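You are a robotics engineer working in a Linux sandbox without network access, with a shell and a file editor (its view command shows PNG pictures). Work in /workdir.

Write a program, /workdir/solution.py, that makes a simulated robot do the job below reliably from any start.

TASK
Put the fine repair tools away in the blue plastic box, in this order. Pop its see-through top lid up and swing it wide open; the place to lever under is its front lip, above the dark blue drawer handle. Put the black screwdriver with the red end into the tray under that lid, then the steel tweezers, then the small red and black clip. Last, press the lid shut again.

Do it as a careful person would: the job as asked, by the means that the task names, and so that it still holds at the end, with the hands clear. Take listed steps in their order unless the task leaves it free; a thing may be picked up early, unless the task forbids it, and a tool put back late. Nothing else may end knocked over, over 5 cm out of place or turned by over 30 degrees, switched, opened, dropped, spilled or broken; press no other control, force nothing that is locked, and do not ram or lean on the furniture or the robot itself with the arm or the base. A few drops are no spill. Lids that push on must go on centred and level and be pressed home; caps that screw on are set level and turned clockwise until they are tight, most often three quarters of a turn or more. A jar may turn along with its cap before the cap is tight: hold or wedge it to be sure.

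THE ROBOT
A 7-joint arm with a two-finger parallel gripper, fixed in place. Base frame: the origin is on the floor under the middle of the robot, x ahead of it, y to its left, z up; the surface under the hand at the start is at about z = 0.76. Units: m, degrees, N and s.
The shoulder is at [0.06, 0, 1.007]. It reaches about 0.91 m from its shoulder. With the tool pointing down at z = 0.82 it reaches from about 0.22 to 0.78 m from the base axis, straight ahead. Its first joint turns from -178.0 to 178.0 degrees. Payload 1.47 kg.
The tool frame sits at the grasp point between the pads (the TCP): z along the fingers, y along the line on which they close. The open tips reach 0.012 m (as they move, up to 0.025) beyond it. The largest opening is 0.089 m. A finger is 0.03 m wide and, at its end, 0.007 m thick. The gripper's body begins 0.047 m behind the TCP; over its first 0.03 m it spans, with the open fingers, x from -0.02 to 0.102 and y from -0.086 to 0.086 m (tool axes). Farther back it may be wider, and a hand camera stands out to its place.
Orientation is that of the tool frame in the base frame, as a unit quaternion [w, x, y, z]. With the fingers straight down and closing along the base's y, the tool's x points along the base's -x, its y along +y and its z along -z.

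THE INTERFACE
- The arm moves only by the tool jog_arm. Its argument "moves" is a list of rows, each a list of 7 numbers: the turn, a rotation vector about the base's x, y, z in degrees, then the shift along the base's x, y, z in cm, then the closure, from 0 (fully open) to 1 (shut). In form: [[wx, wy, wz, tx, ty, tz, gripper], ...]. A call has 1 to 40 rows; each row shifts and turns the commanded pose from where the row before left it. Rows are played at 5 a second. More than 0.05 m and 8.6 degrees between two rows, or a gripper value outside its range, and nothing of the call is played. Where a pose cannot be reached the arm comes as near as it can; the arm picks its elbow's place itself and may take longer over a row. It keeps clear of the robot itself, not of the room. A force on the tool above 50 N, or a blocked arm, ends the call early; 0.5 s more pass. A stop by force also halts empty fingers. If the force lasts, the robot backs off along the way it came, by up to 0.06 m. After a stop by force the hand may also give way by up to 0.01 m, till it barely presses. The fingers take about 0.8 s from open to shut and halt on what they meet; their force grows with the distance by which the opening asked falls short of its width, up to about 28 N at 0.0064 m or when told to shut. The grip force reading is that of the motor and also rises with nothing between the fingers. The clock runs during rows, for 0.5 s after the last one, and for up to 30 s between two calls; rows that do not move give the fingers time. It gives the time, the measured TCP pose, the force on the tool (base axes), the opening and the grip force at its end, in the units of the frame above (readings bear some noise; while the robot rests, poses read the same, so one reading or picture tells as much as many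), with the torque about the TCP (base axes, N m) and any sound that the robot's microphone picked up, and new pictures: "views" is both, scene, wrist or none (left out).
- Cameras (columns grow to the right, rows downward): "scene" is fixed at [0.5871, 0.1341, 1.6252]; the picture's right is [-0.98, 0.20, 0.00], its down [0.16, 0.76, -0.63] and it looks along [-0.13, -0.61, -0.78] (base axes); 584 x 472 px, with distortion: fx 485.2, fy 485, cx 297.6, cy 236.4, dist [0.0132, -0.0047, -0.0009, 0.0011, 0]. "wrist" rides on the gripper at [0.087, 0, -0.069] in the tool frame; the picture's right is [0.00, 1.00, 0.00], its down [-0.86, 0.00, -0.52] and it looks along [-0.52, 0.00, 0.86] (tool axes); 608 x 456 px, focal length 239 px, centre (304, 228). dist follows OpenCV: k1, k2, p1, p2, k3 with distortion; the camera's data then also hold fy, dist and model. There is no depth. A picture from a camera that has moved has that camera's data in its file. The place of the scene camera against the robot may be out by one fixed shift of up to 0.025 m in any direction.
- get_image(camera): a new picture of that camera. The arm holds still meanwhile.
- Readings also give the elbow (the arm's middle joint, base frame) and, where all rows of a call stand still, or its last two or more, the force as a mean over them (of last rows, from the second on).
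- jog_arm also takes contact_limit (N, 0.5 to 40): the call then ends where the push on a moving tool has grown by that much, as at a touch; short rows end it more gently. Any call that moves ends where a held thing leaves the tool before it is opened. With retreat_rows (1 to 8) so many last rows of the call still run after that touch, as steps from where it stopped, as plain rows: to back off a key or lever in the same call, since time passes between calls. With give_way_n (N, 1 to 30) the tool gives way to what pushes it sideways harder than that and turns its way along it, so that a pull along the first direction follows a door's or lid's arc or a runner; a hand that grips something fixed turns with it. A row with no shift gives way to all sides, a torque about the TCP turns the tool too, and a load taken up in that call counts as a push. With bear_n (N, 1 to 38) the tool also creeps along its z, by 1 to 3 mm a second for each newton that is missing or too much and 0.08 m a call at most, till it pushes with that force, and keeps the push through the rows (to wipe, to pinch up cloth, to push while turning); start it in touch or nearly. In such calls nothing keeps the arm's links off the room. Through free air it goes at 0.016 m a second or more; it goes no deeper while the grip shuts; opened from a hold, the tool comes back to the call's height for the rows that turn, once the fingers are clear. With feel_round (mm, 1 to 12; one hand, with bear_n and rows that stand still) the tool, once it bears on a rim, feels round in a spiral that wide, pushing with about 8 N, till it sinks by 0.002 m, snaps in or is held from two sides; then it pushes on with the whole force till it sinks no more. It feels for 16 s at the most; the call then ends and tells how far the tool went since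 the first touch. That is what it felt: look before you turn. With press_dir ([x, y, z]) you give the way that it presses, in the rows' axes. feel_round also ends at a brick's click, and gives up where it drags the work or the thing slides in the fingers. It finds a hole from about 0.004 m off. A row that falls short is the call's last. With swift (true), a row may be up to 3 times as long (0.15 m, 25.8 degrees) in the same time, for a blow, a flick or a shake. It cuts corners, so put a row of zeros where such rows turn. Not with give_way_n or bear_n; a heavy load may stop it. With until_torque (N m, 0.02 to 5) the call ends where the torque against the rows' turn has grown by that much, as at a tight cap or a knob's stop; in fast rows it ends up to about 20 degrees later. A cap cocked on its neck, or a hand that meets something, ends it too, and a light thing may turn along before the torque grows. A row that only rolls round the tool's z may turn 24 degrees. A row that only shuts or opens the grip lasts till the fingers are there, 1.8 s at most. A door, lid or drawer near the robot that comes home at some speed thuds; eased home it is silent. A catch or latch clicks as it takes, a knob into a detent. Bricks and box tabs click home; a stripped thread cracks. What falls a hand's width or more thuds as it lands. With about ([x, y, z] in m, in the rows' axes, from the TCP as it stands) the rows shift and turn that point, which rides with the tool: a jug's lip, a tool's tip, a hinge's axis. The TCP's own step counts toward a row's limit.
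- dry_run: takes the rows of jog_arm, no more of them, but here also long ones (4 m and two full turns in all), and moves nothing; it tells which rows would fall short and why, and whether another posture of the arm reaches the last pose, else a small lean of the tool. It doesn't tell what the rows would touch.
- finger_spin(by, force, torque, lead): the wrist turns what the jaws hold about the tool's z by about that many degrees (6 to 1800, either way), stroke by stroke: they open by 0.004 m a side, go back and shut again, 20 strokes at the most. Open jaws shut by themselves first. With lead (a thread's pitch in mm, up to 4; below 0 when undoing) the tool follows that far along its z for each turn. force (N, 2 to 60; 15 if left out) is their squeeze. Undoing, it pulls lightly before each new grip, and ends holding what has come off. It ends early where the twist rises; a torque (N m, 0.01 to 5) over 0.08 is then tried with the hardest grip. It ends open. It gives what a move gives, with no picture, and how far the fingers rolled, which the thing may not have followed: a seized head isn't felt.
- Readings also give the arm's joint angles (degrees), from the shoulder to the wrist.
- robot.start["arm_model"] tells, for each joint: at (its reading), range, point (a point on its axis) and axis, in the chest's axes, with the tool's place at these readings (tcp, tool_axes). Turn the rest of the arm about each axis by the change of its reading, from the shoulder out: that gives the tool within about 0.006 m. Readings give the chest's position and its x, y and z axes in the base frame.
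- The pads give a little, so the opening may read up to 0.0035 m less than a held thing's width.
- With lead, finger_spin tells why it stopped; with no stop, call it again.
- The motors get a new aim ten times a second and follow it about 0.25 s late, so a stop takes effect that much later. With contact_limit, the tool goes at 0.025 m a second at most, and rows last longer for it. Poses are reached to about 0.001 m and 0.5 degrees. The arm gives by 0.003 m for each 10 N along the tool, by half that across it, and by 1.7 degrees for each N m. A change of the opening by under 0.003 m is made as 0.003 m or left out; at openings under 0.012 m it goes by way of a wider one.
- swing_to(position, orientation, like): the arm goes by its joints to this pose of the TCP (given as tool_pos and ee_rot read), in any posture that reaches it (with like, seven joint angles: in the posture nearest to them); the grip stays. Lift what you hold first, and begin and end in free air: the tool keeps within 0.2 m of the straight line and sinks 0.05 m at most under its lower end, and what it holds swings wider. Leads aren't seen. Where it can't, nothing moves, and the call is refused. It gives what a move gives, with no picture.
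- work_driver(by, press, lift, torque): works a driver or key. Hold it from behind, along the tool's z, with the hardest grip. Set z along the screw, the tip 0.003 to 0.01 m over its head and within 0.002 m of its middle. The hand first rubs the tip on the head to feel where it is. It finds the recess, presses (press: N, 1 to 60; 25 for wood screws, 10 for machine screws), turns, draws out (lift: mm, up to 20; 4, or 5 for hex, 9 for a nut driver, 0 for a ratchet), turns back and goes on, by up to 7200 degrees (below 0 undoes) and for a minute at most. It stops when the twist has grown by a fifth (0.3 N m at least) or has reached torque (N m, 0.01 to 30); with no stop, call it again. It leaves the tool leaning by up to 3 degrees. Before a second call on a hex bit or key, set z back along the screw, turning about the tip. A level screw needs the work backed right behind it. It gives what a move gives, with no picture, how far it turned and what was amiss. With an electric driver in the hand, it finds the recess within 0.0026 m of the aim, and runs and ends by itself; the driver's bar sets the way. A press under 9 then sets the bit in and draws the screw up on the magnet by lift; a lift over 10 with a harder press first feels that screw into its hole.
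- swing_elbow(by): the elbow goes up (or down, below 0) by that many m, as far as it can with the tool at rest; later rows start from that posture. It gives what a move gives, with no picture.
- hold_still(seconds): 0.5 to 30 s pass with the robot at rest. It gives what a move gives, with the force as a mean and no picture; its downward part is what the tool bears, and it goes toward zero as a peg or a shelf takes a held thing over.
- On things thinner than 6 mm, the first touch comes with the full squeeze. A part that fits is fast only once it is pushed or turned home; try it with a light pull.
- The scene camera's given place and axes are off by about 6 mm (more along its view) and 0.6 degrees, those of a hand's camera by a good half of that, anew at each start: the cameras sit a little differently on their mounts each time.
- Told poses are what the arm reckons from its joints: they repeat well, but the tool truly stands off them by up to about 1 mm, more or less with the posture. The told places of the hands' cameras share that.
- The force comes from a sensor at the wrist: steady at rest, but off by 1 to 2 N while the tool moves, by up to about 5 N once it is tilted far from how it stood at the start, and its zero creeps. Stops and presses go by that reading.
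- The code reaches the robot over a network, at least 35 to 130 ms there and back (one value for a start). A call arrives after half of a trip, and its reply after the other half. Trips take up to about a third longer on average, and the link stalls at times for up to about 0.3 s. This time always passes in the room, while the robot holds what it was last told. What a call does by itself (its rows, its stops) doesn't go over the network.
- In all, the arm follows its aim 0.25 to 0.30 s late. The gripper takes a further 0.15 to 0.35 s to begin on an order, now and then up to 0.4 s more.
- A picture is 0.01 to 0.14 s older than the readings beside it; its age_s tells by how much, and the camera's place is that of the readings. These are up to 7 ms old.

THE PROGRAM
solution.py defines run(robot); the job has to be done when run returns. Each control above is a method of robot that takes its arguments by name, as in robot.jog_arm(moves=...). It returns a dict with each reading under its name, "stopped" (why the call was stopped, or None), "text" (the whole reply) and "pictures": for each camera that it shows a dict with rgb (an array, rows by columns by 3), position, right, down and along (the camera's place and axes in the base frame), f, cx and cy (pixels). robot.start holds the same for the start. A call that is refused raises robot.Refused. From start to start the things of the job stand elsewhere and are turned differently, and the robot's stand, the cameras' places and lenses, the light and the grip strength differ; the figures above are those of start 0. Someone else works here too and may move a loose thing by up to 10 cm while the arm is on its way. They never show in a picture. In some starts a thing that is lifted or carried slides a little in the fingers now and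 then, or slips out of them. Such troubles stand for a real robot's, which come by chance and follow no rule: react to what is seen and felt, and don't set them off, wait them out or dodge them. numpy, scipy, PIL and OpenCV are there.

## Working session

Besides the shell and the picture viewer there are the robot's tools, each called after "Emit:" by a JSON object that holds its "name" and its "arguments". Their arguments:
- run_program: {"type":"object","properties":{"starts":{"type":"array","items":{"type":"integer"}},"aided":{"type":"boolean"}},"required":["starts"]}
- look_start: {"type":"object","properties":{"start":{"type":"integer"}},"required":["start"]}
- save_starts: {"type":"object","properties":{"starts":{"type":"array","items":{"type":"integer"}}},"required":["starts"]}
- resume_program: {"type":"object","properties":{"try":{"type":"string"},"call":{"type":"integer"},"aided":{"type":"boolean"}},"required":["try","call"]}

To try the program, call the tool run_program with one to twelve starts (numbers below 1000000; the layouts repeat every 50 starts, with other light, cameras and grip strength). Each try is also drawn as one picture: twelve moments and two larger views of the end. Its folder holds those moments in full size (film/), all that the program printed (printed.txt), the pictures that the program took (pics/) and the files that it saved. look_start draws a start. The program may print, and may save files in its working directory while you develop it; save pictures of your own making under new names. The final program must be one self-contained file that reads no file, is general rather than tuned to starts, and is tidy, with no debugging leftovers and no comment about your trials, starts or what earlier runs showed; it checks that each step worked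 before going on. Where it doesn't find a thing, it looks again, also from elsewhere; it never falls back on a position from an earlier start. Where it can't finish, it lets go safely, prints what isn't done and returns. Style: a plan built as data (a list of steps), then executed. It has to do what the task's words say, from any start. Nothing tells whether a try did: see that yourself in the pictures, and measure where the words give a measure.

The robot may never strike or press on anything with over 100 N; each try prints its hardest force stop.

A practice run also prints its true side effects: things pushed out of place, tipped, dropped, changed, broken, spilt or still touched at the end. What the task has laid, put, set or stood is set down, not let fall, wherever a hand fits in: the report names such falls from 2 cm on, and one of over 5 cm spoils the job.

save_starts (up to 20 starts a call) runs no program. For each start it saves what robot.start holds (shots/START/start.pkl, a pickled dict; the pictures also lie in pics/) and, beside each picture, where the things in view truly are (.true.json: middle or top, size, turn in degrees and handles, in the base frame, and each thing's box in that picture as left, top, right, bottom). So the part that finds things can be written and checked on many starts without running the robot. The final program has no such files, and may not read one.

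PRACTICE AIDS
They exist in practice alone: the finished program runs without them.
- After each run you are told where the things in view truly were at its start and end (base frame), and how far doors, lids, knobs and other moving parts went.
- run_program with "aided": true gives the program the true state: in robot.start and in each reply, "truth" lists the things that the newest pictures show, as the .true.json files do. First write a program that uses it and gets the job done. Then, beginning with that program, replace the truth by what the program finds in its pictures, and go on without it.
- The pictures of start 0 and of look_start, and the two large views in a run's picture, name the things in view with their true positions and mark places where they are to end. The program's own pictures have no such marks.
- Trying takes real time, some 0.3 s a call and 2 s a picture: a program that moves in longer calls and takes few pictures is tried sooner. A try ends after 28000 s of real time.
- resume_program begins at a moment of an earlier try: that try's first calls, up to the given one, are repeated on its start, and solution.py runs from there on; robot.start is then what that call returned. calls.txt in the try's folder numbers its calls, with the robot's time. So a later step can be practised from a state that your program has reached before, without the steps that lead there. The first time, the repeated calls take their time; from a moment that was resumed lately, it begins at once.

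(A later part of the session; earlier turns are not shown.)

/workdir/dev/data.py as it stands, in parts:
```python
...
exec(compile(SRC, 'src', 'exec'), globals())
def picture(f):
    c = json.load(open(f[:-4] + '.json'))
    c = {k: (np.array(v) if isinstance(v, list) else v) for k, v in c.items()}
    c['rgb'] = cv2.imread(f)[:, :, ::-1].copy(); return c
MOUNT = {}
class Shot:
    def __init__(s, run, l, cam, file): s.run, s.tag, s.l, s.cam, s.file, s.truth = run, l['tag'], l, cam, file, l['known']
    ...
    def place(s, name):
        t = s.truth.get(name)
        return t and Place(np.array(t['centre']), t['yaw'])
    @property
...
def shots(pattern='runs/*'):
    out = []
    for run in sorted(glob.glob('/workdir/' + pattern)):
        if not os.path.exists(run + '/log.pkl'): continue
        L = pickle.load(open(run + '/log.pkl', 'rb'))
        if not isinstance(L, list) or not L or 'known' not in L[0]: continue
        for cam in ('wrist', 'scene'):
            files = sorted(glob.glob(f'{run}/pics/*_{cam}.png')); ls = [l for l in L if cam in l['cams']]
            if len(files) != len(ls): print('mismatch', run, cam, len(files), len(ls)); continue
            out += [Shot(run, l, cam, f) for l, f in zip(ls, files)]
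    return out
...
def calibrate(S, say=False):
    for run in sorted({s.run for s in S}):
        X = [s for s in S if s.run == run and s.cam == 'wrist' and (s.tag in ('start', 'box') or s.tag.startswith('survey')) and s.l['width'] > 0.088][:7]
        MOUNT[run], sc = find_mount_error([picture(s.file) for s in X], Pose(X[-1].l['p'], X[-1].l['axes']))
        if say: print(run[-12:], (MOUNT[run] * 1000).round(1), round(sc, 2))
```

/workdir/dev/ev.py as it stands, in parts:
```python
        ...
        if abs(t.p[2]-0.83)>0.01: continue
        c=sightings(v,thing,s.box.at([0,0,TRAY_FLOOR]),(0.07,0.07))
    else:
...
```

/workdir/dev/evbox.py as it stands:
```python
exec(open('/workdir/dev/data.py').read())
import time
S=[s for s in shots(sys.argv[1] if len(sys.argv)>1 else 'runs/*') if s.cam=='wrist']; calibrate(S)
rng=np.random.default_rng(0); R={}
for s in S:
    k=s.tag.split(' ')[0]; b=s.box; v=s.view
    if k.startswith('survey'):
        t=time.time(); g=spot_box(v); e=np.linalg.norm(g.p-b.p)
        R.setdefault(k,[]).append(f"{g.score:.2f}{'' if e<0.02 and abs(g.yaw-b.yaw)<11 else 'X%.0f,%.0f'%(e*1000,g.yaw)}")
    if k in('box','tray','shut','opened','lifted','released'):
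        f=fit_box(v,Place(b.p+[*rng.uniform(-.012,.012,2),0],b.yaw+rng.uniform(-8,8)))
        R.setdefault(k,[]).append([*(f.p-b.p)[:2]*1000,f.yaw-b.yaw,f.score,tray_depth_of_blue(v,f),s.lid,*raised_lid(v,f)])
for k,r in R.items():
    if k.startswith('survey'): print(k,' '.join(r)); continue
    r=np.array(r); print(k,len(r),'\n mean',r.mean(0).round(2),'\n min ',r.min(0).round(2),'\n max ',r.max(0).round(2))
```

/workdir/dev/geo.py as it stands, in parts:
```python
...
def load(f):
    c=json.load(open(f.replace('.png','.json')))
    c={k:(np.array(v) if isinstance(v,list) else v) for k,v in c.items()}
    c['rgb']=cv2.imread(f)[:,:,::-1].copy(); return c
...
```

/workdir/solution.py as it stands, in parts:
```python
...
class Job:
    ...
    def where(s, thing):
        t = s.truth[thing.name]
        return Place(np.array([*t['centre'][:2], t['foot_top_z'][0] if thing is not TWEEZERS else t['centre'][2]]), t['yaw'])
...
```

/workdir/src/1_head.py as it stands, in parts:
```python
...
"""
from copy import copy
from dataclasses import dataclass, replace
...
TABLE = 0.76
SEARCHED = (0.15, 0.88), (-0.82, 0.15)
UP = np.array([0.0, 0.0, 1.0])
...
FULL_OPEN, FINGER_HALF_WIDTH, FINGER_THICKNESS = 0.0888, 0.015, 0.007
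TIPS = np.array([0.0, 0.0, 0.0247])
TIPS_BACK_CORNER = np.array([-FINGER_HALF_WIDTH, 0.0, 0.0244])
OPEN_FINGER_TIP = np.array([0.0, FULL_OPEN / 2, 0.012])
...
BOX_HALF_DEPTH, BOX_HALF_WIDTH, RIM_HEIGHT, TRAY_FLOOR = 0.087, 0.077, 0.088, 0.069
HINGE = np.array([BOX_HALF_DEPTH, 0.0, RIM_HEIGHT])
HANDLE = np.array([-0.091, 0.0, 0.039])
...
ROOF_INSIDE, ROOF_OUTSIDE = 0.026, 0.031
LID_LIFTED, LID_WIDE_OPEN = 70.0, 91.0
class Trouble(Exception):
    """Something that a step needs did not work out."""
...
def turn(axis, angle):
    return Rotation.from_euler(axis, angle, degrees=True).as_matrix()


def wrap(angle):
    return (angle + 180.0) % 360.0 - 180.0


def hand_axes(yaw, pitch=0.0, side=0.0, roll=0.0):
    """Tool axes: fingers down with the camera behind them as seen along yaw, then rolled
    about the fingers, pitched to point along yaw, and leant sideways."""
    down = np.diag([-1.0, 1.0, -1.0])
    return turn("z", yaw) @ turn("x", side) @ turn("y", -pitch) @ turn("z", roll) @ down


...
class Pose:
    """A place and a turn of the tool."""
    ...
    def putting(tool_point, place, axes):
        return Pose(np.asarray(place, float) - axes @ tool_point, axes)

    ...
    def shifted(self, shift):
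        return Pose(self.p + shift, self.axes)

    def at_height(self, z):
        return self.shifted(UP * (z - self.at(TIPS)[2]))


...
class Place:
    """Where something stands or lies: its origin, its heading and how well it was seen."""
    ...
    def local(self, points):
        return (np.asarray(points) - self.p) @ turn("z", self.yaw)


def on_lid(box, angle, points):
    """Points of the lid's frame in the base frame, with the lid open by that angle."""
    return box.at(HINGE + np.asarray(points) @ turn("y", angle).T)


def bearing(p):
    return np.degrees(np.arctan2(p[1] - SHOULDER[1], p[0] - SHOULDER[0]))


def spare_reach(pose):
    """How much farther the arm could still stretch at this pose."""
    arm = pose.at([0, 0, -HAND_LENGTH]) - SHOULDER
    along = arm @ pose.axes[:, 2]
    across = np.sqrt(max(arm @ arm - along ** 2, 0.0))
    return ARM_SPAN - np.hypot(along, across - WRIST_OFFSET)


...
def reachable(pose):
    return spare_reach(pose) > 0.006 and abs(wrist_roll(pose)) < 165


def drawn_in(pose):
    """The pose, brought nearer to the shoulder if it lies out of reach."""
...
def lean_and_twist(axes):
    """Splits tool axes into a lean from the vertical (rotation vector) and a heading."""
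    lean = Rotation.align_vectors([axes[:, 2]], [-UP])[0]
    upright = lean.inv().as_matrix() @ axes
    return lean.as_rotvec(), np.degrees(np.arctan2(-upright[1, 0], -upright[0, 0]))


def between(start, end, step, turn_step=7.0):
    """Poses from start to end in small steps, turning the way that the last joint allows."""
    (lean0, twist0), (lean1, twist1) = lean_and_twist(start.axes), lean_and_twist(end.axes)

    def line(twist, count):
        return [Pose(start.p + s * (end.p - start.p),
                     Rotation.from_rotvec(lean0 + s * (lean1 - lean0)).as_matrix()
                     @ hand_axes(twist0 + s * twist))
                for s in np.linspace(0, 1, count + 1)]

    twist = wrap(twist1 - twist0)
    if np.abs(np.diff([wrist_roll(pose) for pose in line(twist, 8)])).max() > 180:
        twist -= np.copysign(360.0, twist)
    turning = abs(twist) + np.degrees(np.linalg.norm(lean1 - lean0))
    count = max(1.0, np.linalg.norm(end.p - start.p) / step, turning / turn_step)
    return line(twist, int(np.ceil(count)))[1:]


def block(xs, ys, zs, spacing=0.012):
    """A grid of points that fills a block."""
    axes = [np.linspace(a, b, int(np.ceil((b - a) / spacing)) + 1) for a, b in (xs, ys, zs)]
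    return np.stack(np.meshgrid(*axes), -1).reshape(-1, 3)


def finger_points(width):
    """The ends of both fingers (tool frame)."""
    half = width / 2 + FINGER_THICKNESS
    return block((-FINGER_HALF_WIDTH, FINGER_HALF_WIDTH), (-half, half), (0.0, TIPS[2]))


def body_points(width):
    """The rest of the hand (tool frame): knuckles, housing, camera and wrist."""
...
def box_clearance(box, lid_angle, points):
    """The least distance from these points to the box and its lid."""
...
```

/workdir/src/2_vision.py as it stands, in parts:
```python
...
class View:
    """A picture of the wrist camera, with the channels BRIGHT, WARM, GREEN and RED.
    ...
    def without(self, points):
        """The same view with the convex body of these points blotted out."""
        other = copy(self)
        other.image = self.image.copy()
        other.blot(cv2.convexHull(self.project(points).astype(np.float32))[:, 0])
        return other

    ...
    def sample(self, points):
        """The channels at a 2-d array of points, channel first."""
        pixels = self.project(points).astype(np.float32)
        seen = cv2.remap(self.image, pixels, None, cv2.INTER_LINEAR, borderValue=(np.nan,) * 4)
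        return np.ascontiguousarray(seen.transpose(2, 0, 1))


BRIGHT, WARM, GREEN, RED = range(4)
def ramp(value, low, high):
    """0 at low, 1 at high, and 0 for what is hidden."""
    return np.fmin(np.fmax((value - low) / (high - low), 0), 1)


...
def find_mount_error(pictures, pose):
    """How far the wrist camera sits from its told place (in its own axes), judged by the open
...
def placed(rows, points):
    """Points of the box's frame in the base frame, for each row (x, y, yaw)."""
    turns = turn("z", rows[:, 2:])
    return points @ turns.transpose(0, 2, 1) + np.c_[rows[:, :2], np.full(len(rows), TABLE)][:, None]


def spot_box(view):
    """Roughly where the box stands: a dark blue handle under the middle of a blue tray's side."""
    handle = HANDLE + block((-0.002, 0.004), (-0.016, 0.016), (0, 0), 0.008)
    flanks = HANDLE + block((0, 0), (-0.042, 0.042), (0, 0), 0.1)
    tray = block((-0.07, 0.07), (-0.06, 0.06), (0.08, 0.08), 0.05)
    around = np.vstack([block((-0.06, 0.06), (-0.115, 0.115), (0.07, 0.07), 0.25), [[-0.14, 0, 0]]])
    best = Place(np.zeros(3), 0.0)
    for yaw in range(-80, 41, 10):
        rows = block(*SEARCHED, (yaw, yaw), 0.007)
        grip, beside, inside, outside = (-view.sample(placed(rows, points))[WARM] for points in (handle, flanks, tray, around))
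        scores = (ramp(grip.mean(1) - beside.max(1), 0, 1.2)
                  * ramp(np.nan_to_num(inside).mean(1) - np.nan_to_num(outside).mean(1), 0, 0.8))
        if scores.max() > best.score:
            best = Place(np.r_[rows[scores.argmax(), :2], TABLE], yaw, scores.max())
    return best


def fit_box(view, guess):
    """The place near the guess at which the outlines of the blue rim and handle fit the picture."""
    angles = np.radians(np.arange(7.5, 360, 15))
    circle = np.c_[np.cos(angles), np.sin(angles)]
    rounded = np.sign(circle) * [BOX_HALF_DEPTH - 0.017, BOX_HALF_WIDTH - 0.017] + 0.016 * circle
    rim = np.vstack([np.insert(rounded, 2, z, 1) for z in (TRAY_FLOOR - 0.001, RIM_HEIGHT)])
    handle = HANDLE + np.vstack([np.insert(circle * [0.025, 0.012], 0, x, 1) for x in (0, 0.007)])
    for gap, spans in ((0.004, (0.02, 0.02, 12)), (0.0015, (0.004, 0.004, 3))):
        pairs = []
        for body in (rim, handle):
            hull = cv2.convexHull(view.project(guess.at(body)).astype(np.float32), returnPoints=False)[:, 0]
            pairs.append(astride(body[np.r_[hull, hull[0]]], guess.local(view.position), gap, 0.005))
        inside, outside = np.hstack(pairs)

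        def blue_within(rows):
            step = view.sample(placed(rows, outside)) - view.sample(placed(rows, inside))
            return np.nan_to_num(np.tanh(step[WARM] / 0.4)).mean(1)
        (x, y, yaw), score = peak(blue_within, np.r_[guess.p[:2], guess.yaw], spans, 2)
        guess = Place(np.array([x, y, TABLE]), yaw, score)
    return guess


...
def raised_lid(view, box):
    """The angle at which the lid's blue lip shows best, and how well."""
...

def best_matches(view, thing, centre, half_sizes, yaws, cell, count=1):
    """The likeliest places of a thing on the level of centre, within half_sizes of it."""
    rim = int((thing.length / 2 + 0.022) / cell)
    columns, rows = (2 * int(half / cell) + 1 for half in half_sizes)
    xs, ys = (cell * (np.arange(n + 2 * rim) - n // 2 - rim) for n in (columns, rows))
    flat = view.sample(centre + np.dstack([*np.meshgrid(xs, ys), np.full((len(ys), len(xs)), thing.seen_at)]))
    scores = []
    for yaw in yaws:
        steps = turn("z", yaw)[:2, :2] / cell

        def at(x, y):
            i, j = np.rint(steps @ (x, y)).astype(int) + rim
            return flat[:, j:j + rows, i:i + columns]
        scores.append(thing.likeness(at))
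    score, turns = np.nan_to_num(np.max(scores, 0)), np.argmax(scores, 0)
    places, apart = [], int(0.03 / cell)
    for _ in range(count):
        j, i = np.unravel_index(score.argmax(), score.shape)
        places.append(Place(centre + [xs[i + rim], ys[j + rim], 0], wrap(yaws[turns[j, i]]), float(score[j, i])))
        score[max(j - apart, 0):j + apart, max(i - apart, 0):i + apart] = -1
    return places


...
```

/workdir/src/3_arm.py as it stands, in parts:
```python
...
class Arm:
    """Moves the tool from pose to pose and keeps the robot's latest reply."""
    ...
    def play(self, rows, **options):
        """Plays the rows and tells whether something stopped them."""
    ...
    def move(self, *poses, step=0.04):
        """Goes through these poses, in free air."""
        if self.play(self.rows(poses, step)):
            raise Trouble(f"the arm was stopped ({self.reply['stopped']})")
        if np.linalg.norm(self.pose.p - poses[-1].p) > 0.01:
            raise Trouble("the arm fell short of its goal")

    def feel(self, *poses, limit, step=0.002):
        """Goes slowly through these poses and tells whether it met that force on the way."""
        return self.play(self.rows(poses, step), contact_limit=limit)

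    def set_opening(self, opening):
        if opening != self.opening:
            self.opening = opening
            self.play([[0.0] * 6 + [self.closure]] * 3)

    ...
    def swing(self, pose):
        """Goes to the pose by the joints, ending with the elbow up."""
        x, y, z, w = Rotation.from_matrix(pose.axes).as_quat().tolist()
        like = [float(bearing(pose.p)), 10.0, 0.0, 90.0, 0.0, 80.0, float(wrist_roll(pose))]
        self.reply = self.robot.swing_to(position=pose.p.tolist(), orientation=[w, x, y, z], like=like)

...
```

```bash
cd /workdir; python3 - <<'E'
s=open('src/2_vision.py').read()
# ---- box search pivoting on the handle
a=s.index('def spot_box'); b=s.index('def fit_box')
s=s[:a]+'''def spot_box(view):
    """Roughly where the box stands: a dark blue handle under the middle of a blue tray's side."""
    def blue(rows, points):
        return -view.sample(placed(rows, points - HANDLE * [1, 1, 0]))[WARM]

    rows = block(*SEARCHED, (0, 0), 0.005)
    handle = blue(rows, HANDLE + block((-0.001, 0.005), (-0.015, 0.015), (0, 0), 0.008)).mean(1)
    flanks = blue(rows, HANDLE + block((0, 0), (-0.04, 0.04), (0, 0), 0.1)).max(1)
    dark_blue = ramp(handle - flanks, 0, 2)
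    likeliest = np.argsort(-dark_blue)[:30]
    yaws = np.arange(-90, 61, 3)
    rows = np.array([[*rows[k, :2], yaw] for k in likeliest for yaw in yaws])
    inside, outside = (np.nan_to_num(blue(rows, block((-0.06, 0.06), (-y, y), (0.08, 0.08), 0.03)[[*range(5), *range(-5, 0)]])).mean(1)
                       for y in (0.06, 0.095))
    scores = np.repeat(dark_blue[likeliest], len(yaws)) * ramp(inside - outside, 0, 2)
    x, y, yaw = rows[scores.argmax()]
    return Place(Place(np.array([x, y, TABLE]), yaw).at(-HANDLE * [1, 1, 0]), yaw, scores.max())


'''+s[b:]
s=s.replace('''    inside, outside = (np.nan_to_num(blue(rows, block((-0.06, 0.06), (-y, y), (0.08, 0.08), 0.03)[[*range(5), *range(-5, 0)]])).mean(1)
                       for y in (0.06, 0.095))
''','''    inside, outside = (np.nan_to_num(blue(rows, np.array(list(product(np.linspace(-0.06, 0.06, 7), (-y, y), [0.08]))))).mean(1)
                       for y in (0.06, 0.095))
''')
# ---- blended search
a=s.index('def best_matches')
s=s[:a]+'''def blend(views, points):
    """The channels at these points, mostly from the views that were nearest to them."""
    if len(views) == 1:
        return views[0].sample(points)
    total = weights = 0
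    for view in views:
        seen = view.sample(points)
        to_edge = cv2.distanceTransform(np.isfinite(seen[0]).astype(np.uint8), cv2.DIST_L2, 3)
        weight = np.minimum(to_edge, 15) / ((points - view.position) ** 2).sum(-1).astype(np.float32) ** 4
        total, weights = total + weight * np.nan_to_num(seen), weights + weight
    return total / np.where(weights > 0, weights, np.nan)


def best_matches(views, thing, centre, half_sizes, yaws, cell, count=1):
    """The likeliest places of a thing on the level of centre, within half_sizes of it."""
    rim = int((thing.length / 2 + 0.022) / cell)
    columns, rows = (2 * int(half / cell) + 1 for half in half_sizes)
    xs, ys = (cell * (np.arange(n + 2 * rim) - n // 2 - rim) for n in (columns, rows))
    flat = blend(views, centre + np.dstack([*np.meshgrid(xs, ys), np.full((len(ys), len(xs)), thing.seen_at)]))
    best, headings = np.zeros((2, rows, columns))
    for yaw in yaws:
        steps = turn("z", yaw)[:2, :2] / cell

        def at(x, y):
            i, j = np.rint(steps @ (x, y)).astype(int) + rim
            return flat[:, j:j + rows, i:i + columns]
        scores = thing.likeness(at)
        headings[scores > best] = yaw
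        best = np.fmax(best, scores)
    places, apart = [], int(0.03 / cell)
    for _ in range(count):
        j, i = np.unravel_index(best.argmax(), best.shape)
        places.append(Place(centre + [xs[i + rim], ys[j + rim], 0], wrap(headings[j, i]), best[j, i]))
        best[max(j - apart, 0):j + apart, max(i - apart, 0):i + apart] = 0
    return places


def sight_near(views, thing, guess, within=0.008):
    """The thing's exact place near a guess."""
    yaws = guess.yaw + thing.turn_step * np.linspace(-1.5, 1.5, 13)
    return best_matches(views, thing, guess.p, (within, within), yaws, 0.0005)[0]


def sightings(views, thing, centre, half_sizes, count=3):
    """Likely places of a thing, the best first."""
    coarse = best_matches(views, thing, centre, half_sizes, np.arange(0, 360, thing.turn_step), 0.0018, count)
    return sorted((sight_near(views, thing, place) for place in coarse), key=lambda place: -place.score)


@dataclass(frozen=True)
class Thing:
    """A tool to put away. Its frame lies under its middle, with x along it."""
    name: str
    length: float
    height: float
    seen_at: float     # the height of what shows of it from above
    likeness: object
    sure: float        # the likeness from which a close look counts
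    turn_step: float   # how finely its heading has to be searched
    holds: tuple       # where along it the fingers may take it, the best first
    spot: tuple        # where in the tray it is to lie

    def axis(self, place):
        return place.at(block((-self.length / 2, self.length / 2), (0, 0), (0, 0), 0.008))


SCREWDRIVER = Thing("screwdriver", 0.112, 0.009, 0.007, like_screwdriver, 0.45, 4, (-0.012, -0.003, -0.022), (0, -0.036))
TWEEZERS = Thing("tweezers", 0.110, 0.004, 0.003, like_tweezers, 0.57, 4, (-0.008, 0.006, -0.022), (0, 0.036))
CLIP = Thing("clip", 0.027, 0.010, 0.008, like_clip, 0.25, 15, (0.0, 0.006, -0.006), (-0.02, 0))


'''
open('src/2_vision.py','w').write(s)

s=open('src/1_head.py').read()
s=s.replace('return spare_reach(pose) > 0.006 and','return 0.006 < spare_reach(pose) < 0.505 and')
open('src/1_head.py','w').write(s)

s=open('src/3_arm.py').read()
a=s.index('    def set_opening')
s=s[:a]+'''    def touch(self, goal, beyond, limit):
        """Feels its way to the goal and on by the shift beyond, until it meets something. A stop short
        of the goal may be noise, so it tries again. Tells by how much it stayed short."""
        way = beyond / np.linalg.norm(beyond)
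        for _ in range(3):
            stopped = self.feel(goal.shifted(beyond), limit=limit, step=0.001)
            short = (goal.p - self.pose.p) @ way
            if not stopped or short < 0.001:
                break
        return short

'''+s[a:]
a=s.index('    def picture(')
s=s[:a]+'''    def picture(self):
        self.play([[0.0] * 6 + [self.closure]], views="wrist")
        return self.reply["pictures"]["wrist"]


'''
open('src/3_arm.py','w').write(s)
E
cat > src/4_job.py <<'E'
# ------------------------------------------------------------------ the job

SURVEY_STATIONS = np.array([[0.28, -0.10, 1.0], [0.28, -0.36, 1.0], [0.28, -0.62, 1.0],
                            [0.43, -0.55, 1.0], [0.48, -0.33, 1.0], [0.56, -0.13, 1.0]])
SURVEY_SHIFTS = np.array([[0, 0, 0], [0.05, 0.10, -0.04], [-0.01, -0.08, -0.06]])
GRIP_OPENING = 0.029
NOTHING = np.zeros((0, 3))


def standing_on(height, xy, axes, opening):
    """The pose with the fingertips at xy and their lowest corner at this height."""
    pose = Pose.putting(TIPS, [*xy[:2], height], axes)
    return pose.shifted(UP * (height - pose.at(finger_points(opening))[:, 2].min()))


def gap_between(points, others):
    """The least distance between two sets of points, as seen from above."""
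    return np.linalg.norm(points[:, None, :2] - others[None, :, :2], axis=2).min(initial=1.0)


class Job:
    """What the robot knows about the room, and the steps of the job with their checks."""

    def __init__(self, robot):
        self.arm = Arm(robot)
        self.mount_error = None
        self.surveys = 0
        self.table_views = None
        self.box = None
        self.box_view = None
        self.lid = 0.0
        self.in_tray = {}
        self.load = NOTHING
        self.taken_from = None
        self.failed_grips = []

    # ---- getting about

    def clearance(self, pose, opening, with_fingers=True):
        if self.box is None:
            return np.inf
        parts = [body_points(opening)] + ([finger_points(opening), self.load] if with_fingers else [])
        return box_clearance(self.box, self.lid, pose.at(np.vstack(parts)))

    def travel(self, goal):
        """Goes to the goal by the simplest way that keeps clear of the box and the clutter."""
        here, opening = self.arm.pose, self.arm.opening
        needed = min(0.02, self.clearance(here, opening) - 0.002, self.clearance(goal, opening) - 0.002)
        turning = between(here, goal, 1.0, 30)
        heights = [0.035] * self.arm.holding + [0.125, 0.2, 0.3]
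        detours = [None, (-0.10, 0.22), (-0.22, 0.10), (-0.24, 0.0), (-0.22, -0.15)]
        for height, detour in product(TABLE + np.array(heights), detours):
            way = [pose.at_height(max(height, pose.at(TIPS)[2])) for pose in (here, goal)]
            if detour:
                way.insert(1, Pose.putting(TIPS, self.box.at([*detour, height - TABLE]), turning[len(turning) // 2].axes))
            way = [*map(drawn_in, way), goal]
            poses = [pose for a, b in zip([here, *way], way) for pose in between(a, b, 0.02, 12)]
            if all(spare_reach(pose) > -0.002 and self.clearance(pose, opening) >= needed for pose in poses):
                return self.arm.move(*way, step=0.025 if self.arm.holding else 0.04)
        raise Trouble("there is no clear way")

    def let_go(self):
        """Sets down what the hand holds, where it came from if possible, and rises."""
        arm = self.arm
        with suppress(Trouble):
            if arm.holding:
                self.travel(self.taken_from.shifted(UP * 0.03))
        with suppress(Trouble):
            if arm.holding:
                arm.feel(arm.pose.at_height(TABLE - 0.005), limit=3)
                self.release()
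        self.load = NOTHING
        with suppress(Trouble):
            pose = arm.pose
            if self.clearance(pose, arm.opening) < 0.02 or pose.at(TIPS)[2] < TABLE + 0.05:
                arm.move(drawn_in(pose.shifted(pose.axes[:, 2] * -0.06)), step=0.015)

    # ---- looking

    def look(self):
        return View(self.arm.picture(), self.mount_error, self.arm.width)

    def around_box(self, view):
        """The view without what the box hides of the table."""
        return view.without(self.box.at(block((HANDLE[0], BOX_HALF_DEPTH), (-BOX_HALF_WIDTH, BOX_HALF_WIDTH), (0, RIM_HEIGHT), 1)))

    def survey(self):
        """Takes pictures of the whole table, each time from other places."""
        arm, pictures = self.arm, []
        stations = SURVEY_STATIONS + SURVEY_SHIFTS[self.surveys % len(SURVEY_SHIFTS)]
        poses = [drawn_in(Pose(p, hand_axes(max(0, bearing(p) + 35)))) for p in stations]
        if not self.surveys:
            arm.swing(poses[0].shifted(UP * 0.1))
        self.surveys += 1
        for pose in poses:
            if self.clearance(pose, FULL_OPEN) > 0.03:
                self.travel(pose)
                arm.set_opening(FULL_OPEN)
                pictures.append(arm.picture())
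        if self.mount_error is None:
            self.mount_error = find_mount_error(pictures, arm.pose)[0]
        self.table_views = [View(picture, self.mount_error, FULL_OPEN) for picture in pictures]

    def look_at_box(self):
        """Brings the box's place and the lid's angle up to date."""
        for stand, heading in (([-0.10, 0.09, 0.26], -28), ([-0.13, 0.05, 0.25], -12)):
            self.travel(drawn_in(Pose(self.box.at(stand), hand_axes(self.box.yaw + heading, 25))))
            self.arm.set_opening(FULL_OPEN)
            self.box_view = self.look()
            box = fit_box(self.box_view, self.box)
            if box.score < 0.25:
                box = fit_box(self.box_view, spot_box(self.box_view))
            if box.score > 0.25:
                angle, score = raised_lid(self.box_view, box)
                self.box, self.lid = box, angle if score > 0.15 and box.score > 0.5 else 0.0
                return
        raise Trouble("the box is not to be seen")

    def find_box(self):
        self.survey()
        guesses = [fit_box(view, spot_box(view)) for view in self.table_views]
        best = max(guesses, key=lambda guess: guess.score)
        if best.score < 0.2:
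            raise Trouble("the box is not to be seen")
        self.box = best

    def box_is_found(self):
        if self.box is not None:
            self.look_at_box()
        return self.box is not None

    # ---- the lid

    def pop_lid(self):
        """Puts the lower of the open fingers under the lip and lifts it along its arc."""
        def finger(angle, x, z):
            axes = hand_axes(self.box.yaw, min(80, 90 - angle / 2), roll=90)
            return Pose.putting(OPEN_FINGER_TIP, on_lid(self.box, angle, [x, 0, z]), axes)

        arm, forward = self.arm, turn("z", self.box.yaw)[:, 0]
        self.travel(finger(0, -0.225, 0.10))
        arm.move(finger(0, -0.21, -0.015))
        arm.move(finger(0, -0.183, -0.015), step=0.01)
        rim = -0.173 - arm.touch(finger(0, -0.173, -0.015), 0.004 * forward, limit=1.2)
        if not arm.feel(finger(0, rim, -0.009), finger(10, rim, -0.009), limit=8, step=0.003):
            arm.feel(*[finger(angle, -0.165, -0.009) for angle in np.arange(10, LID_LIFTED + 1, 10)], limit=5, step=0.005)
        free = arm.pose.shifted(arm.pose.axes @ [0, 0.01, -0.03])
        arm.move(free, free.shifted(-0.07 * forward), step=0.02)
        self.lid = LID_LIFTED

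    def lid_is_up(self):
        self.look_at_box()
        return self.lid > 55

    def swing_lid(self):
        """Pushes the raised lid back from its inside with the shut fingers."""
        def tips(angle, x, z):
            return Pose.putting(TIPS, on_lid(self.box, angle, [x, 0, z]), hand_axes(self.box.yaw, 85, roll=90))

        start = min(self.lid, 80)
        self.travel(tips(start, -0.14, -0.14))
        self.arm.set_opening(0.0)
        self.arm.move(tips(start, -0.13, -0.10), tips(start, -0.10, -0.04), step=0.02)
        self.arm.feel(tips(start, -0.10, ROOF_INSIDE), tips(82, -0.11, ROOF_INSIDE),
                      tips(LID_WIDE_OPEN, -0.115, ROOF_INSIDE), limit=2.5, step=0.004)
        self.lid = LID_WIDE_OPEN
        self.arm.move(tips(90, -0.11, -0.10), step=0.02)

    def lid_is_wide_open(self):
        self.look_at_box()
        return self.lid > 85

    def shut_lid(self):
        """Draws the lid down with a corner of the shut fingers and presses it into its catch."""
        def corner(angle, pitch, z=ROOF_OUTSIDE):
            y = np.interp(angle, (20, 70), (0, 0.03))
            axes = hand_axes(self.box.yaw - 25, np.interp(angle, (20, 70), (25, pitch)), roll=180)
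            return Pose.putting(TIPS_BACK_CORNER, on_lid(self.box, angle, [-0.153, y, z]), axes)

        arm, start = self.arm, max(self.lid, 45) + 13
        pitch = next((p for p in range(30, 66, 5) if spare_reach(corner(start, p).shifted(UP * 0.055)) > 0.006), 65)
        arm.set_opening(0.0)
        self.travel(corner(start, pitch).shifted(UP * 0.055))
        if arm.feel(corner(start, pitch), limit=3, step=0.005):
            arm.move(arm.pose.shifted(UP * 0.04))
            raise Trouble("the fingers did not get behind the lid")
        arm.clicked = False
        arm.feel(*[corner(angle, pitch) for angle in np.linspace(start - 8, 6, 12)], limit=5, step=0.005)
        arm.feel(corner(0, pitch, ROOF_OUTSIDE - 0.012), limit=7, step=0.001)
        roof = self.box.local(arm.pose.at(TIPS_BACK_CORNER))[2] - HINGE[2]
        self.latched = arm.clicked or roof < ROOF_OUTSIDE + 0.0005
        arm.move(arm.pose.shifted(UP * 0.06))
        self.lid = 0.0

    def lid_is_shut(self):
        self.look_at_box()
        return self.latched and self.lid == 0 and self.box.score < 0.5

    # ---- the things

    def grip_for(self, thing, place):
        """The most upright pose that takes the thing where it lies, or None."""
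        def cost(option):
            hold, flip, skew, pitch, side = option
            return (3 * abs(side) + (0.6 * pitch if pitch > 0 else -1.5 * pitch) + 4 * thing.holds.index(hold)
                    + 1.5 * abs(skew) + 900 * max(0, -hold if flip else hold)
                    + (place.yaw + flip - bearing(place.p)) % 360 / 60)

        options = product(thing.holds, (0, 180), (0, -8, 8), range(-20, 31, 5), range(-24, 25, 3))
        for hold, flip, skew, pitch, side in sorted(options, key=cost):
            middle = place.at([hold, 0, thing.height / 2])
            pose = standing_on(place.p[2], middle, hand_axes(place.yaw + flip + skew, pitch, side), GRIP_OPENING)
            pose = pose.shifted((middle - pose.p) @ pose.axes[:, 1] * pose.axes[:, 1] * [1, 1, 0])
            above = pose.shifted(UP * 0.055)
            if (reachable(pose) and reachable(above)
                    and all(np.linalg.norm(pose.p - failed) > 0.005 for failed in self.failed_grips)
                    and min(self.clearance(p, GRIP_OPENING, False) for p in (pose, above)) > 0.008):
                return pose
        return None

    def look_closer(self, thing, guess):
        """Looks at a likely place from above. Returns where the thing lies around there, or None."""
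        grip = self.grip_for(thing, guess)
        if grip is None:
            return None
        self.travel(drawn_in(grip.shifted(UP * 0.13)))
        self.arm.set_opening(FULL_OPEN)
        view = self.around_box(self.look())
        place = sight_near([view], thing, guess)
        if place.score < thing.sure:
            place = sightings([view], thing, guess.p, (0.13, 0.13))[0]
        return place if place.score > thing.sure else None

    def locate(self, thing):
        """Finds the thing: in the tray, in the pictures of the table at hand, or else in new ones."""
        if thing in self.in_tray:
            return self.in_tray.pop(thing)
        for _ in range(2):
            if self.table_views is None:
                self.survey()
            views = [self.around_box(view) for view in self.table_views]
            centre, half_sizes = np.r_[np.mean(SEARCHED, 1), TABLE], np.ptp(SEARCHED, 1) / 2
            for guess in sightings(views, thing, centre, half_sizes, 6)[:3]:
                place = self.look_closer(thing, guess)
                if place:
                    return place
            self.table_views = None
        raise Trouble(f"the {thing.name} could not be found")

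    def pick(self, thing, place):
        """Takes the thing, looking on the way down whether it still lies there."""
        arm = self.arm
        arm.set_opening(GRIP_OPENING)
        for height in (0.045, 0.008):
            grip = self.grip_for(thing, place)
            if grip is None:
                raise Trouble(f"the {thing.name} cannot be reached")
            if height > 0.04 or lean_between(grip, arm.pose) > 12:
                self.travel(grip.shifted(UP * 0.045))
            arm.move(grip.shifted(UP * height), step=0.015)
            place = sight_near([self.look()], thing, place)
            if place.score < 0.75 * thing.sure:
                raise Trouble(f"the {thing.name} is no longer there")
        if arm.touch(grip, UP * -0.006, limit=2) > 0.007:
            self.failed_grips.append(grip.p)
            raise Trouble("something lies under the fingers")
        if abs(grip.axes[2, 1]) > 0.02:
            arm.set_opening(0.016)
            arm.feel(arm.pose.shifted(UP * -0.006), limit=2, step=0.001)
        arm.set_opening(0.0)
        self.taken_from = arm.pose
        if not 0.005 < arm.width < 0.016:
            self.release()
            raise Trouble(f"the fingers missed the {thing.name}")
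        arm.holding = True
        place = replace(place, p=np.r_[place.p[:2], arm.pose.at(finger_points(arm.width))[:, 2].min()])
        self.load = (thing.axis(place) - arm.pose.p) @ arm.pose.axes * [1, 0, 1]
        arm.move(arm.pose.shifted(UP * 0.03), step=0.01)

    def lay_pose(self, thing):
        """The pose that lays the held thing flat on a free part of the tray's floor."""
        def cost(option):
            back, y, heading, side = option
            return 900 * abs(back) + 500 * abs(y - thing.spot[1]) + 0.8 * abs(heading) + abs(side)

        along = self.load[-1] - self.load[0]
        pitch = max(0.0, np.degrees(np.arctan(along[2] / along[0])) * -1)
        others = np.vstack([NOTHING, *[other.axis(place) for other, place in self.in_tray.items()]])
        options = product((0, -0.005, -0.01), np.linspace(-0.036, 0.036, 7), (0, 12, -12), range(-21, 22, 3))
        for room, (back, y, heading, side) in product((0.012, 0.006, 0.0), sorted(options, key=cost)):
            floor = self.box.at([thing.spot[0] + back, y, TRAY_FLOOR])
            pose = Pose.putting(self.load.mean(0), floor, hand_axes(self.box.yaw + heading, pitch, side))
            pose = standing_on(floor[2], pose.at(TIPS), pose.axes, 0.01)
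            if (reachable(pose) and reachable(pose.shifted(UP * 0.045))
                    and gap_between(pose.at(np.vstack([self.load, finger_points(0.024)])), others) > room
                    and self.clearance(pose, 0.026, False) > 0.006):
                return pose
        raise Trouble("the tray cannot be reached")

    def check_load(self, thing):
        """Looks how far the held thing has slid along the fingers."""
        ends = self.arm.pose.at(self.load[[0, -1]])
        along = (ends[1] - ends[0]) / thing.length
        expected = Place(ends.mean(0), np.degrees(np.arctan2(along[1], along[0])))
        seen = sight_near([self.look()], thing, expected, within=0.025)
        if seen.score > 0.6 * thing.sure:
            self.load = self.load + ((seen.p - expected.p) @ along * along) @ self.arm.pose.axes

    def release(self):
        arm = self.arm
        arm.move(arm.pose.shifted(UP * (0.001 + 0.007 * abs(arm.pose.axes[2, 1]))))
        arm.holding, self.load = False, NOTHING
        arm.set_opening(0.026)
        arm.move(arm.pose.shifted(UP * 0.04), step=0.01)

    def stow(self, thing):
        arm = self.arm
        self.pick(thing, self.locate(thing))
        self.travel(self.lay_pose(thing).shifted(UP * 0.042))
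        self.check_load(thing)
        goal = self.lay_pose(thing)
        arm.move(goal.shifted(UP * 0.042), goal.shifted(UP * 0.025), step=0.01)
        if not arm.feel(goal.shifted(UP * 0.006), limit=3, step=0.004):
            arm.touch(goal.shifted(UP * 0.002), UP * -0.007, limit=1.5)
        self.release()

    def is_stowed(self, thing):
        """Looks whether the thing lies in the tray, well within its walls."""
        self.look_at_box()
        place = sightings([self.box_view], thing, self.box.at([0, 0, TRAY_FLOOR]), (0.08, 0.08))[0]
        if place.score < 0.85 * thing.sure:
            return False
        self.in_tray[thing] = place
        return bool((np.abs(self.box.local(thing.axis(place))[:, :2]) < TRAY_HALF_SIZES).all())


# ------------------------------------------------------------------ the plan

@dataclass(frozen=True)
class Step:
    words: str
    action: object
    check: object
    arguments: tuple = ()
    tries: int = 3


PLAN = [
    Step("find the box", Job.find_box, Job.box_is_found),
    Step("pop the lid up", Job.pop_lid, Job.lid_is_up),
    Step("swing the lid wide open", Job.swing_lid, Job.lid_is_wide_open),
    *[Step(f"put the {thing.name} into the tray", Job.stow, Job.is_stowed, (thing,), tries=6)
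      for thing in (SCREWDRIVER, TWEEZERS, CLIP)],
    Step("press the lid shut", Job.shut_lid, Job.lid_is_shut),
]


def carry_out(job, step):
    """Tries a step until its check passes. After any mishap the table is looked over afresh."""
    for _ in range(step.tries):
        for part in (step.action, step.check):
            try:
                done = part(job, *step.arguments)
            except (Trouble, job.arm.robot.Refused) as trouble:
                print(f"While trying to {step.words}: {trouble}.")
                job.let_go()
                done = False
        if done:
            return True
        job.table_views = None
    return False


def run(robot):
    job = Job(robot)
    for number, step in enumerate(PLAN):
        if not carry_out(job, step):
            print("Not done:", "; ".join(left.words for left in PLAN[number:]) + ".")
            return
    print("All three tools are in the tray and the lid is shut.")
E
python3 - <<'E'
s=open('/workdir/src/1_head.py').read()
s=s.replace('from copy import copy','from contextlib import suppress\nfrom copy import copy')
s=s.replace('HINGE = np','TRAY_HALF_SIZES = (0.075, 0.062)\nHINGE = np',1)
s=s.replace('def between(','''def lean_between(pose, other):
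    return np.degrees(Rotation.from_matrix(pose.axes @ other.axes.T).magnitude())


def between(''',1)
open('/workdir/src/1_head.py','w').write(s)
s=open('/workdir/src/4_job.py').read()
s=s.replace("        self.lid = 0.0\n        self.in_tray","        self.lid = 0.0\n        self.latched = False\n        self.in_tray",1)
open('/workdir/src/4_job.py','w').write(s)
E
cat > dev/wrap.py <<'E'

# ======================= development logging only
import pickle, inspect, time, traceback
LOG, KNOWN = [], {}
NAMES = {'screwdriver': 'precision screwdriver', 'tweezers': 'steel tweezers', 'clip': 'red clip'}
def note(arm, tag, cams):
    r = arm.reply
    for x in r.get('truth') or []:
        old = KNOWN.get(x['name'])
        if old and x['name'] in (*NAMES.values(), 'blue organiser box') and np.linalg.norm(np.subtract(old['centre'], x['centre'])) > 0.004 and x['centre'][2] < 0.81:
            print('   MOVED', x['name'], old['centre'], old.get('yaw'), '->', x['centre'], x.get('yaw'), x.get('tilt'), 'at', tag)
        KNOWN[x['name']] = x
    LOG.append(dict(tag=tag, truth=r.get('truth'), known=dict(KNOWN), p=arm.pose.p, axes=arm.pose.axes, width=arm.width, clock=r['clock'], cams={c: 0 for c in cams}))
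_picture = Arm.picture
def picture(arm):
    p = _picture(arm); tag = '?'
    for f in inspect.stack()[1:5]:
        v = f.frame.f_locals; n = NAMES.get(getattr(v.get('thing'), 'name', ''), '')
        t = {'survey': 'survey', 'look_closer': 'far ' + n, 'pick': ('near ' if v.get('height', 0) > 0.02 else 'down ') + n, 'check_load': 'over ' + n, 'is_stowed': 'tray ' + n,
             'box_is_found': 'box', 'lid_is_up': 'lifted', 'lid_is_wide_open': 'opened', 'lid_is_shut': 'shut'}.get(f.function)
        if t: tag = t; break
    note(arm, tag, ['wrist']); return p
Arm.picture = picture
def show(v):
    if isinstance(v, Place): return f"[{v.p[0]:.4f} {v.p[1]:.4f} {v.p[2]:.3f} y{v.yaw:.0f} s{v.score:.2f}]"
    if isinstance(v, Pose):
        l, t = lean_and_twist(v.axes); return f"<{v.at(TIPS).round(4).tolist()} h{t:.0f} pitch{np.degrees(np.arcsin(-v.axes[2,0])):.0f} side{np.degrees(np.arcsin(v.axes[2,1])):.0f} spare{spare_reach(v):.3f}>"
    if isinstance(v, (list, tuple)): return ' '.join(show(x) for x in v)
    if isinstance(v, float): return f"{v:.4f}"
    return str(v)
ARM = []
def trace(owner, name, extra=lambda a: ''):
    f = getattr(owner, name) if owner else globals()[name]
    def g(*a, **k):
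        v = f(*a, **k); r = ARM[0].reply
        print(f"{r['clock']:6.1f} {name} {' '.join(x.name for x in a if isinstance(x, Thing))} -> {show(v)} {extra(a)}"); return v
    if owner: setattr(owner, name, g)
    else: globals()[name] = g
def state(a):
    r = ARM[0].reply; return f"{show(ARM[0].pose)} F{r['ft_force']} w{r['grip_width']} j{np.round(r['joint angles']).astype(int).tolist()} {(r['stopped'] or '')[:18]} {r.get('heard', '')}"
def true_of(a):
    t = KNOWN.get(NAMES[a[1].name]); return f"true {t['centre']} {t['yaw']} tilt {t.get('tilt')}" if t else ''
for n in ('raised_lid', 'find_mount_error'): trace(None, n)
trace(Job, 'look_at_box', lambda a: f"{show(a[0].box)} lid {a[0].lid} true {KNOWN.get('organiser lid', {}).get('now')} {KNOWN.get('blue organiser box', {}).get('centre')}")
trace(Job, 'grip_for', lambda a: show(a[2])); trace(Job, 'lay_pose'); trace(Job, 'look_closer', true_of)
trace(Job, 'check_load', lambda a: f"load {show(Place(a[0].arm.pose.at(a[0].load.mean(0)), 0))} {true_of(a)}")
trace(Arm, 'touch', state); trace(Arm, 'feel', state)
_sightings, _near = sightings, sight_near
def sightings(views, thing, *a):
    v = _sightings(views, thing, *a); print('       sightings', thing.name, show(v[:4]), true_of([0, thing])); return v
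def sight_near(views, thing, *a, **k):
    v = _near(views, thing, *a, **k)
    if inspect.stack()[1].function in ('pick', 'check_load'): print('       near', thing.name, show(v), true_of([0, thing]))
    return v
_let_go = Job.let_go
def let_go(job):
    print('   TROUBLE', traceback.format_exc().strip().split('\n')[-1], state(0), job.arm.reply['stopped']); _let_go(job)
Job.let_go = let_go
_init = Arm.__init__
def init(arm, robot):
    _init(arm, robot); ARM.append(arm); note(arm, 'start', ['scene', 'wrist'])
Arm.__init__ = init
_run = run
def run(robot):
    t = time.process_time()
    try: _run(robot)
    except Exception: traceback.print_exc()
    finally:
        pickle.dump(LOG, open('log.pkl', 'wb')); print('cpu', round(time.process_time() - t), 'clock', ARM[0].reply['clock']); print('\n' * 3000)
E
cat > dev/build.sh <<'E'
cd /workdir; cat src/1_head.py src/2_vision.py src/3_arm.py src/4_job.py > solution.py; [ "$1" = final ] || cat dev/wrap.py >> solution.py; python3 -c "import solution"
E
python3 - <<'E'
s=open('/workdir/dev/data.py').read()
s=s.replace("        t = s.truth.get(name)\n","        t = s.truth.get(NAMES.get(name, name))\n").replace("MOUNT = {}","MOUNT = {}\nNAMES = {'screwdriver': 'precision screwdriver', 'tweezers': 'steel tweezers', 'clip': 'red clip'}")
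s=s.replace("if not isinstance(L, list) or not L or 'known' not in L[0]: continue","if not isinstance(L, list) or not L or not L[-1].get('known'): continue")
open('/workdir/dev/data.py','w').write(s)
E
sed -i 's/sightings(v,/sightings([v],/g' dev/ev.py
sh dev/build.sh; python3 dev/evbox.py 2>&1 | grep survey; python3 - <<'E'
import sys; sys.path.insert(0,'/workdir')
from solution import *
# sign of the pitch read back from the load
for pitch in (0,20):
  for flip in (0,180):
    pose=Pose(np.zeros(3),hand_axes(30,pitch)); load=(SCREWDRIVER.axis(Place(np.zeros(3),30+flip))-pose.p)@pose.axes
    along=load[-1]-load[0]; print(pitch,np.degrees(np.arctan(along[2]/along[0]))*-1)
E
```

```text
survey0 0.12X394,54 0.11X376,42 0.08X411,60 0.09X385,39 0.10X394,54 0.07X376,48 0.09 0.12X381,48 0.11X375,45 0.13X389,54
survey1 0.05X407,-84 0.05 0.05X382,-84 0.05X85,60 0.05 0.05X85,57 0.07X368,-87 0.05 0.06X39,-27 0.05X14,12
survey2 0.14 0.08 0.11 0.14 0.13 0.12 0.10 0.06 0.15 0.08
0 0.0
0 -0.0
20 19.999999999999993
20 19.999999999999996
```

```bash
cd /workdir; python3 - <<'E'
s=open('src/2_vision.py').read()
s=s.replace('dark_blue = ramp(handle - flanks, 0, 2)','dark_blue = ramp(handle - flanks, 0.1, 0.6)').replace('likeliest = np.argsort(-dark_blue)[:30]','likeliest = np.argsort(-dark_blue)[:400]')
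s=s.replace('''    inside, outside = (np.nan_to_num(blue(rows, np.array(list(product(np.linspace(-0.06, 0.06, 7), (-y, y), [0.08]))))).mean(1)
                       for y in (0.06, 0.095))
    scores = np.repeat(dark_blue[likeliest], len(yaws)) * ramp(inside - outside, 0, 2)
''','''    inside, outside = (blue(rows, np.array(list(product(np.linspace(-0.065, 0.065, 7), (-y, y), [0.08]))))
                       for y in (0.062, 0.1))
    tray = ramp(inside, 0.0, 0.2) * ramp(inside - outside, 0.0, 0.3)
    scores = np.repeat(dark_blue[likeliest], len(yaws)) * tray.mean(1)
''')
open('src/2_vision.py','w').write(s)
E
cat > /tmp/t.py <<'E'
exec(open('/workdir/dev/data.py').read())
S=[s for s in shots() if s.cam=='wrist']; calibrate(S)
for run in sorted(MOUNT):
    o=[]
    for s in S:
        if s.run==run and (s.tag.startswith('survey') or s.tag in('box','tray')):
            v=s.view; g=spot_box(v); f=fit_box(v,g)
            o.append(f"{g.score:.2f}/{np.linalg.norm(g.p-s.box.p)*1000:.0f} {f.score:.2f}/{np.linalg.norm(f.p-s.box.p)*1000:.0f}")
    print(run[-8:],' | '.join(o))
E
python3 /tmp/t.py; sh dev/build.sh
```

```text
8_start0 0.84/15 0.33/1 | 0.47/1 0.38/3 | 0.94/7 0.41/2 | 0.90/4 0.41/2 | 1.00/15 0.76/1
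_start14 0.73/7 0.29/4 | 0.42/26 0.32/5 | 0.37/36 0.24/4 | 0.70/13 0.35/3 | 1.00/10 0.73/3
9_start1 0.66/16 0.30/4 | 0.43/7 0.34/6 | 0.81/11 0.38/3 | 0.79/11 0.34/2 | 1.00/2 0.70/2
_start10 0.56/10 0.33/2 | 0.33/11 0.32/3 | 0.79/9 0.44/1 | 0.80/5 0.40/1 | 0.78/2 0.37/0
9_start2 0.76/14 0.33/2 | 0.44/11 0.39/6 | 0.90/11 0.42/2 | 0.86/5 0.41/1 | 1.00/12 0.77/2
_start28 0.58/11 0.31/2 | 0.43/10 0.33/3 | 0.90/7 0.42/1 | 0.92/4 0.38/1 | 1.00/10 0.73/0
9_start4 0.69/11 0.32/1 | 0.35/7 0.31/2 | 0.64/16 0.40/3 | 0.89/7 0.34/2 | 1.00/11 0.69/2
9_start5 0.88/5 0.29/0 | 0.52/19 0.37/1 | 0.44/25 0.31/3 | 0.86/7 0.34/0 | 1.00/5 0.68/1
9_start6 0.52/14 0.34/3 | 0.43/33 0.18/7 | 0.82/10 0.46/4 | 0.83/1 0.38/1 | 1.00/10 0.75/1
9_start9 0.89/8 0.28/1 | 0.56/20 0.33/6 | 0.49/25 0.34/2 | 0.92/4 0.38/1 | 1.00/4 0.71/1
```

Emit:
{"name": "run_program", "arguments": {"starts": [2,10], "aided": true}}

```text
start 2: the program ran to its end; ended at 305 s after 111 calls; force stops 0; side effects: none; picture: runs/010_start2/film.png
truly, at the start (base frame, m): organiser lid middle [0.524, -0.52, 0.871], turned to -0.0 degrees (shut 0.0, open 95.0); precision screwdriver middle [0.737, -0.205, 0.767], turned 55.0 degrees; organiser top tray top [0.525, -0.52, 0.829], turned -92.0 degrees; steel tweezers middle [0.49, -0.109, 0.76], turned -159.0 degrees; red clip middle [0.232, -0.31, 0.765], turned 176.0 degrees; tweezer leg middle [0.487, -0.11, 0.764], turned to -0.0 degrees (shut 0.0, open 4.0); loose phone speaker middle [0.3, -0.2, 0.762], turned -90.0 degrees
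truly, at the end (base frame, m): organiser lid middle [0.524, -0.52, 0.871], turned to -0.0 degrees (shut 0.0, open 95.0); precision screwdriver middle [0.527, -0.557, 0.834], turned 1.0 degrees; organiser top tray top [0.525, -0.52, 0.829], turned -92.0 degrees; steel tweezers middle [0.525, -0.486, 0.83], turned 0.0 degrees; red clip middle [0.506, -0.521, 0.835], turned -179.0 degrees; tweezer leg middle [0.528, -0.486, 0.834], turned to -0.0 degrees (shut 0.0, open 4.0); blue organiser box middle [0.525, -0.52, 0.804], turned -90.0 degrees; organiser drawer middle [0.521, -0.52, 0.784], slid to 0.0 (shut 0.0, open 0.117); loose phone speaker middle [0.3, -0.2, 0.762], turned -90.0 degrees; black test lead middle [0.684, -0.335, 0.765]; red test lead middle [0.712, -0.414, 0.764]; yellow box lid middle [0.7, -0.596, 0.799], turned to -0.0 degrees (shut 0.0, open 110.0); short pry tool middle [0.717, -0.347, 0.764], turned -29.0 degrees; yellow parts box middle [0.7, -0.596, 0.778], turned -113.0 degrees; smart watch middle [0.4, -0.75, 0.765], turned -90.0 degrees; inner tail strap middle [0.433, -0.75, 0.761], turned to 0.0 degrees (shut 0.0, open 80.0)
truly, parts that move: organiser lid turns from 0 (shut) to 95 (open) degrees: -0 at the start, -0 to 90.5 on the way, -0 at the end; tweezer leg turns from 0 (shut) to 4 (open) degrees: -0 at the start, -0 to 0.2 on the way, -0 at the end; organiser drawer slides from 0 (shut) to 117 (open) mm: 0 at the start, 0 to 0 on the way, 0 at the end; outer buckle strap turns from 0 (shut) to 80 (open) degrees: -0 at the start, -0 to -0 on the way, -0 at the end; inner buckle strap turns from 0 (shut) to 80 (open) degrees: 0 at the start, 0 to 0 on the way, 0 at the end; inner tail strap turns from 0 (shut) to 80 (open) degrees: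 0 at the start, 0 to 0 on the way, 0 at the end; outer tail strap turns from 0 (shut) to 80 (open) degrees: -0 at the start, -0 to -0 on the way, -0 at the end; yellow box lid turns from 0 (shut) to 110 (open) degrees: -0 at the start, -0 to -0 on the way, -0 at the end

start 10: the program ran to its end; ended at 427 s after 171 calls; force stops 0; side effects: none; picture: runs/010_start10/film.png
truly, at the start (base frame, m): organiser lid middle [0.574, -0.52, 0.871], turned to -0.0 degrees (shut 0.0, open 95.0); precision screwdriver middle [0.787, -0.205, 0.767], turned 55.0 degrees; organiser top tray top [0.575, -0.52, 0.829], turned -92.0 degrees; steel tweezers middle [0.272, -0.248, 0.76], turned 62.0 degrees; red clip middle [0.259, -0.354, 0.765], turned 78.0 degrees; loose phone speaker middle [0.35, -0.2, 0.762], turned -90.0 degrees
truly, at the end (base frame, m): organiser lid middle [0.573, -0.52, 0.871], turned to -0.0 degrees (shut 0.0, open 95.0); precision screwdriver middle [0.576, -0.555, 0.834], turned 0.0 degrees; organiser top tray top [0.574, -0.52, 0.829], turned -92.0 degrees; steel tweezers middle [0.576, -0.484, 0.83], turned 0.0 degrees; red clip middle [0.553, -0.52, 0.835], turned -179.0 degrees; tweezer leg middle [0.579, -0.484, 0.834], turned to -0.0 degrees (shut 0.0, open 4.0); blue organiser box middle [0.574, -0.52, 0.804], turned -90.0 degrees; organiser drawer middle [0.57, -0.52, 0.784], slid to 0.0 (shut 0.0, open 0.117); loose phone speaker middle [0.35, -0.2, 0.762], turned -90.0 degrees; black test lead middle [0.734, -0.335, 0.765]; red test lead middle [0.762, -0.414, 0.764]; yellow box lid middle [0.75, -0.596, 0.799], turned to -0.0 degrees (shut 0.0, open 110.0); short pry tool middle [0.767, -0.347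, 0.764], turned -29.0 degrees; yellow parts box middle [0.75, -0.596, 0.778], turned -113.0 degrees; smart watch middle [0.45, -0.75, 0.765], turned -90.0 degrees; inner tail strap middle [0.483, -0.75, 0.761], turned to 0.0 degrees (shut 0.0, open 80.0)
truly, parts that move: organiser lid turns from 0 (shut) to 95 (open) degrees: -0 at the start, -0 to 90.9 on the way, -0 at the end; tweezer leg turns from 0 (shut) to 4 (open) degrees: -0 at the start, -0 to -0 on the way, -0 at the end; organiser drawer slides from 0 (shut) to 117 (open) mm: 0 at the start, 0 to 0 on the way, 0 at the end; outer buckle strap turns from 0 (shut) to 80 (open) degrees: -0 at the start, -0 to -0 on the way, -0 at the end; inner buckle strap turns from 0 (shut) to 80 (open) degrees: 0 at the start, 0 to 0 on the way, 0 at the end; inner tail strap turns from 0 (shut) to 80 (open) degrees: 0 at the start, 0 to 0 on the way, 0 at the end; outer tail strap turns from 0 (shut) to 80 (open) degrees: -0 at the start, -0 to -0 on the way, -0 at the end; yellow box lid turns from 0 (shut) to 110 (open) degrees: -0 at the start, -0 to -0 on the way, -0 at the end
```

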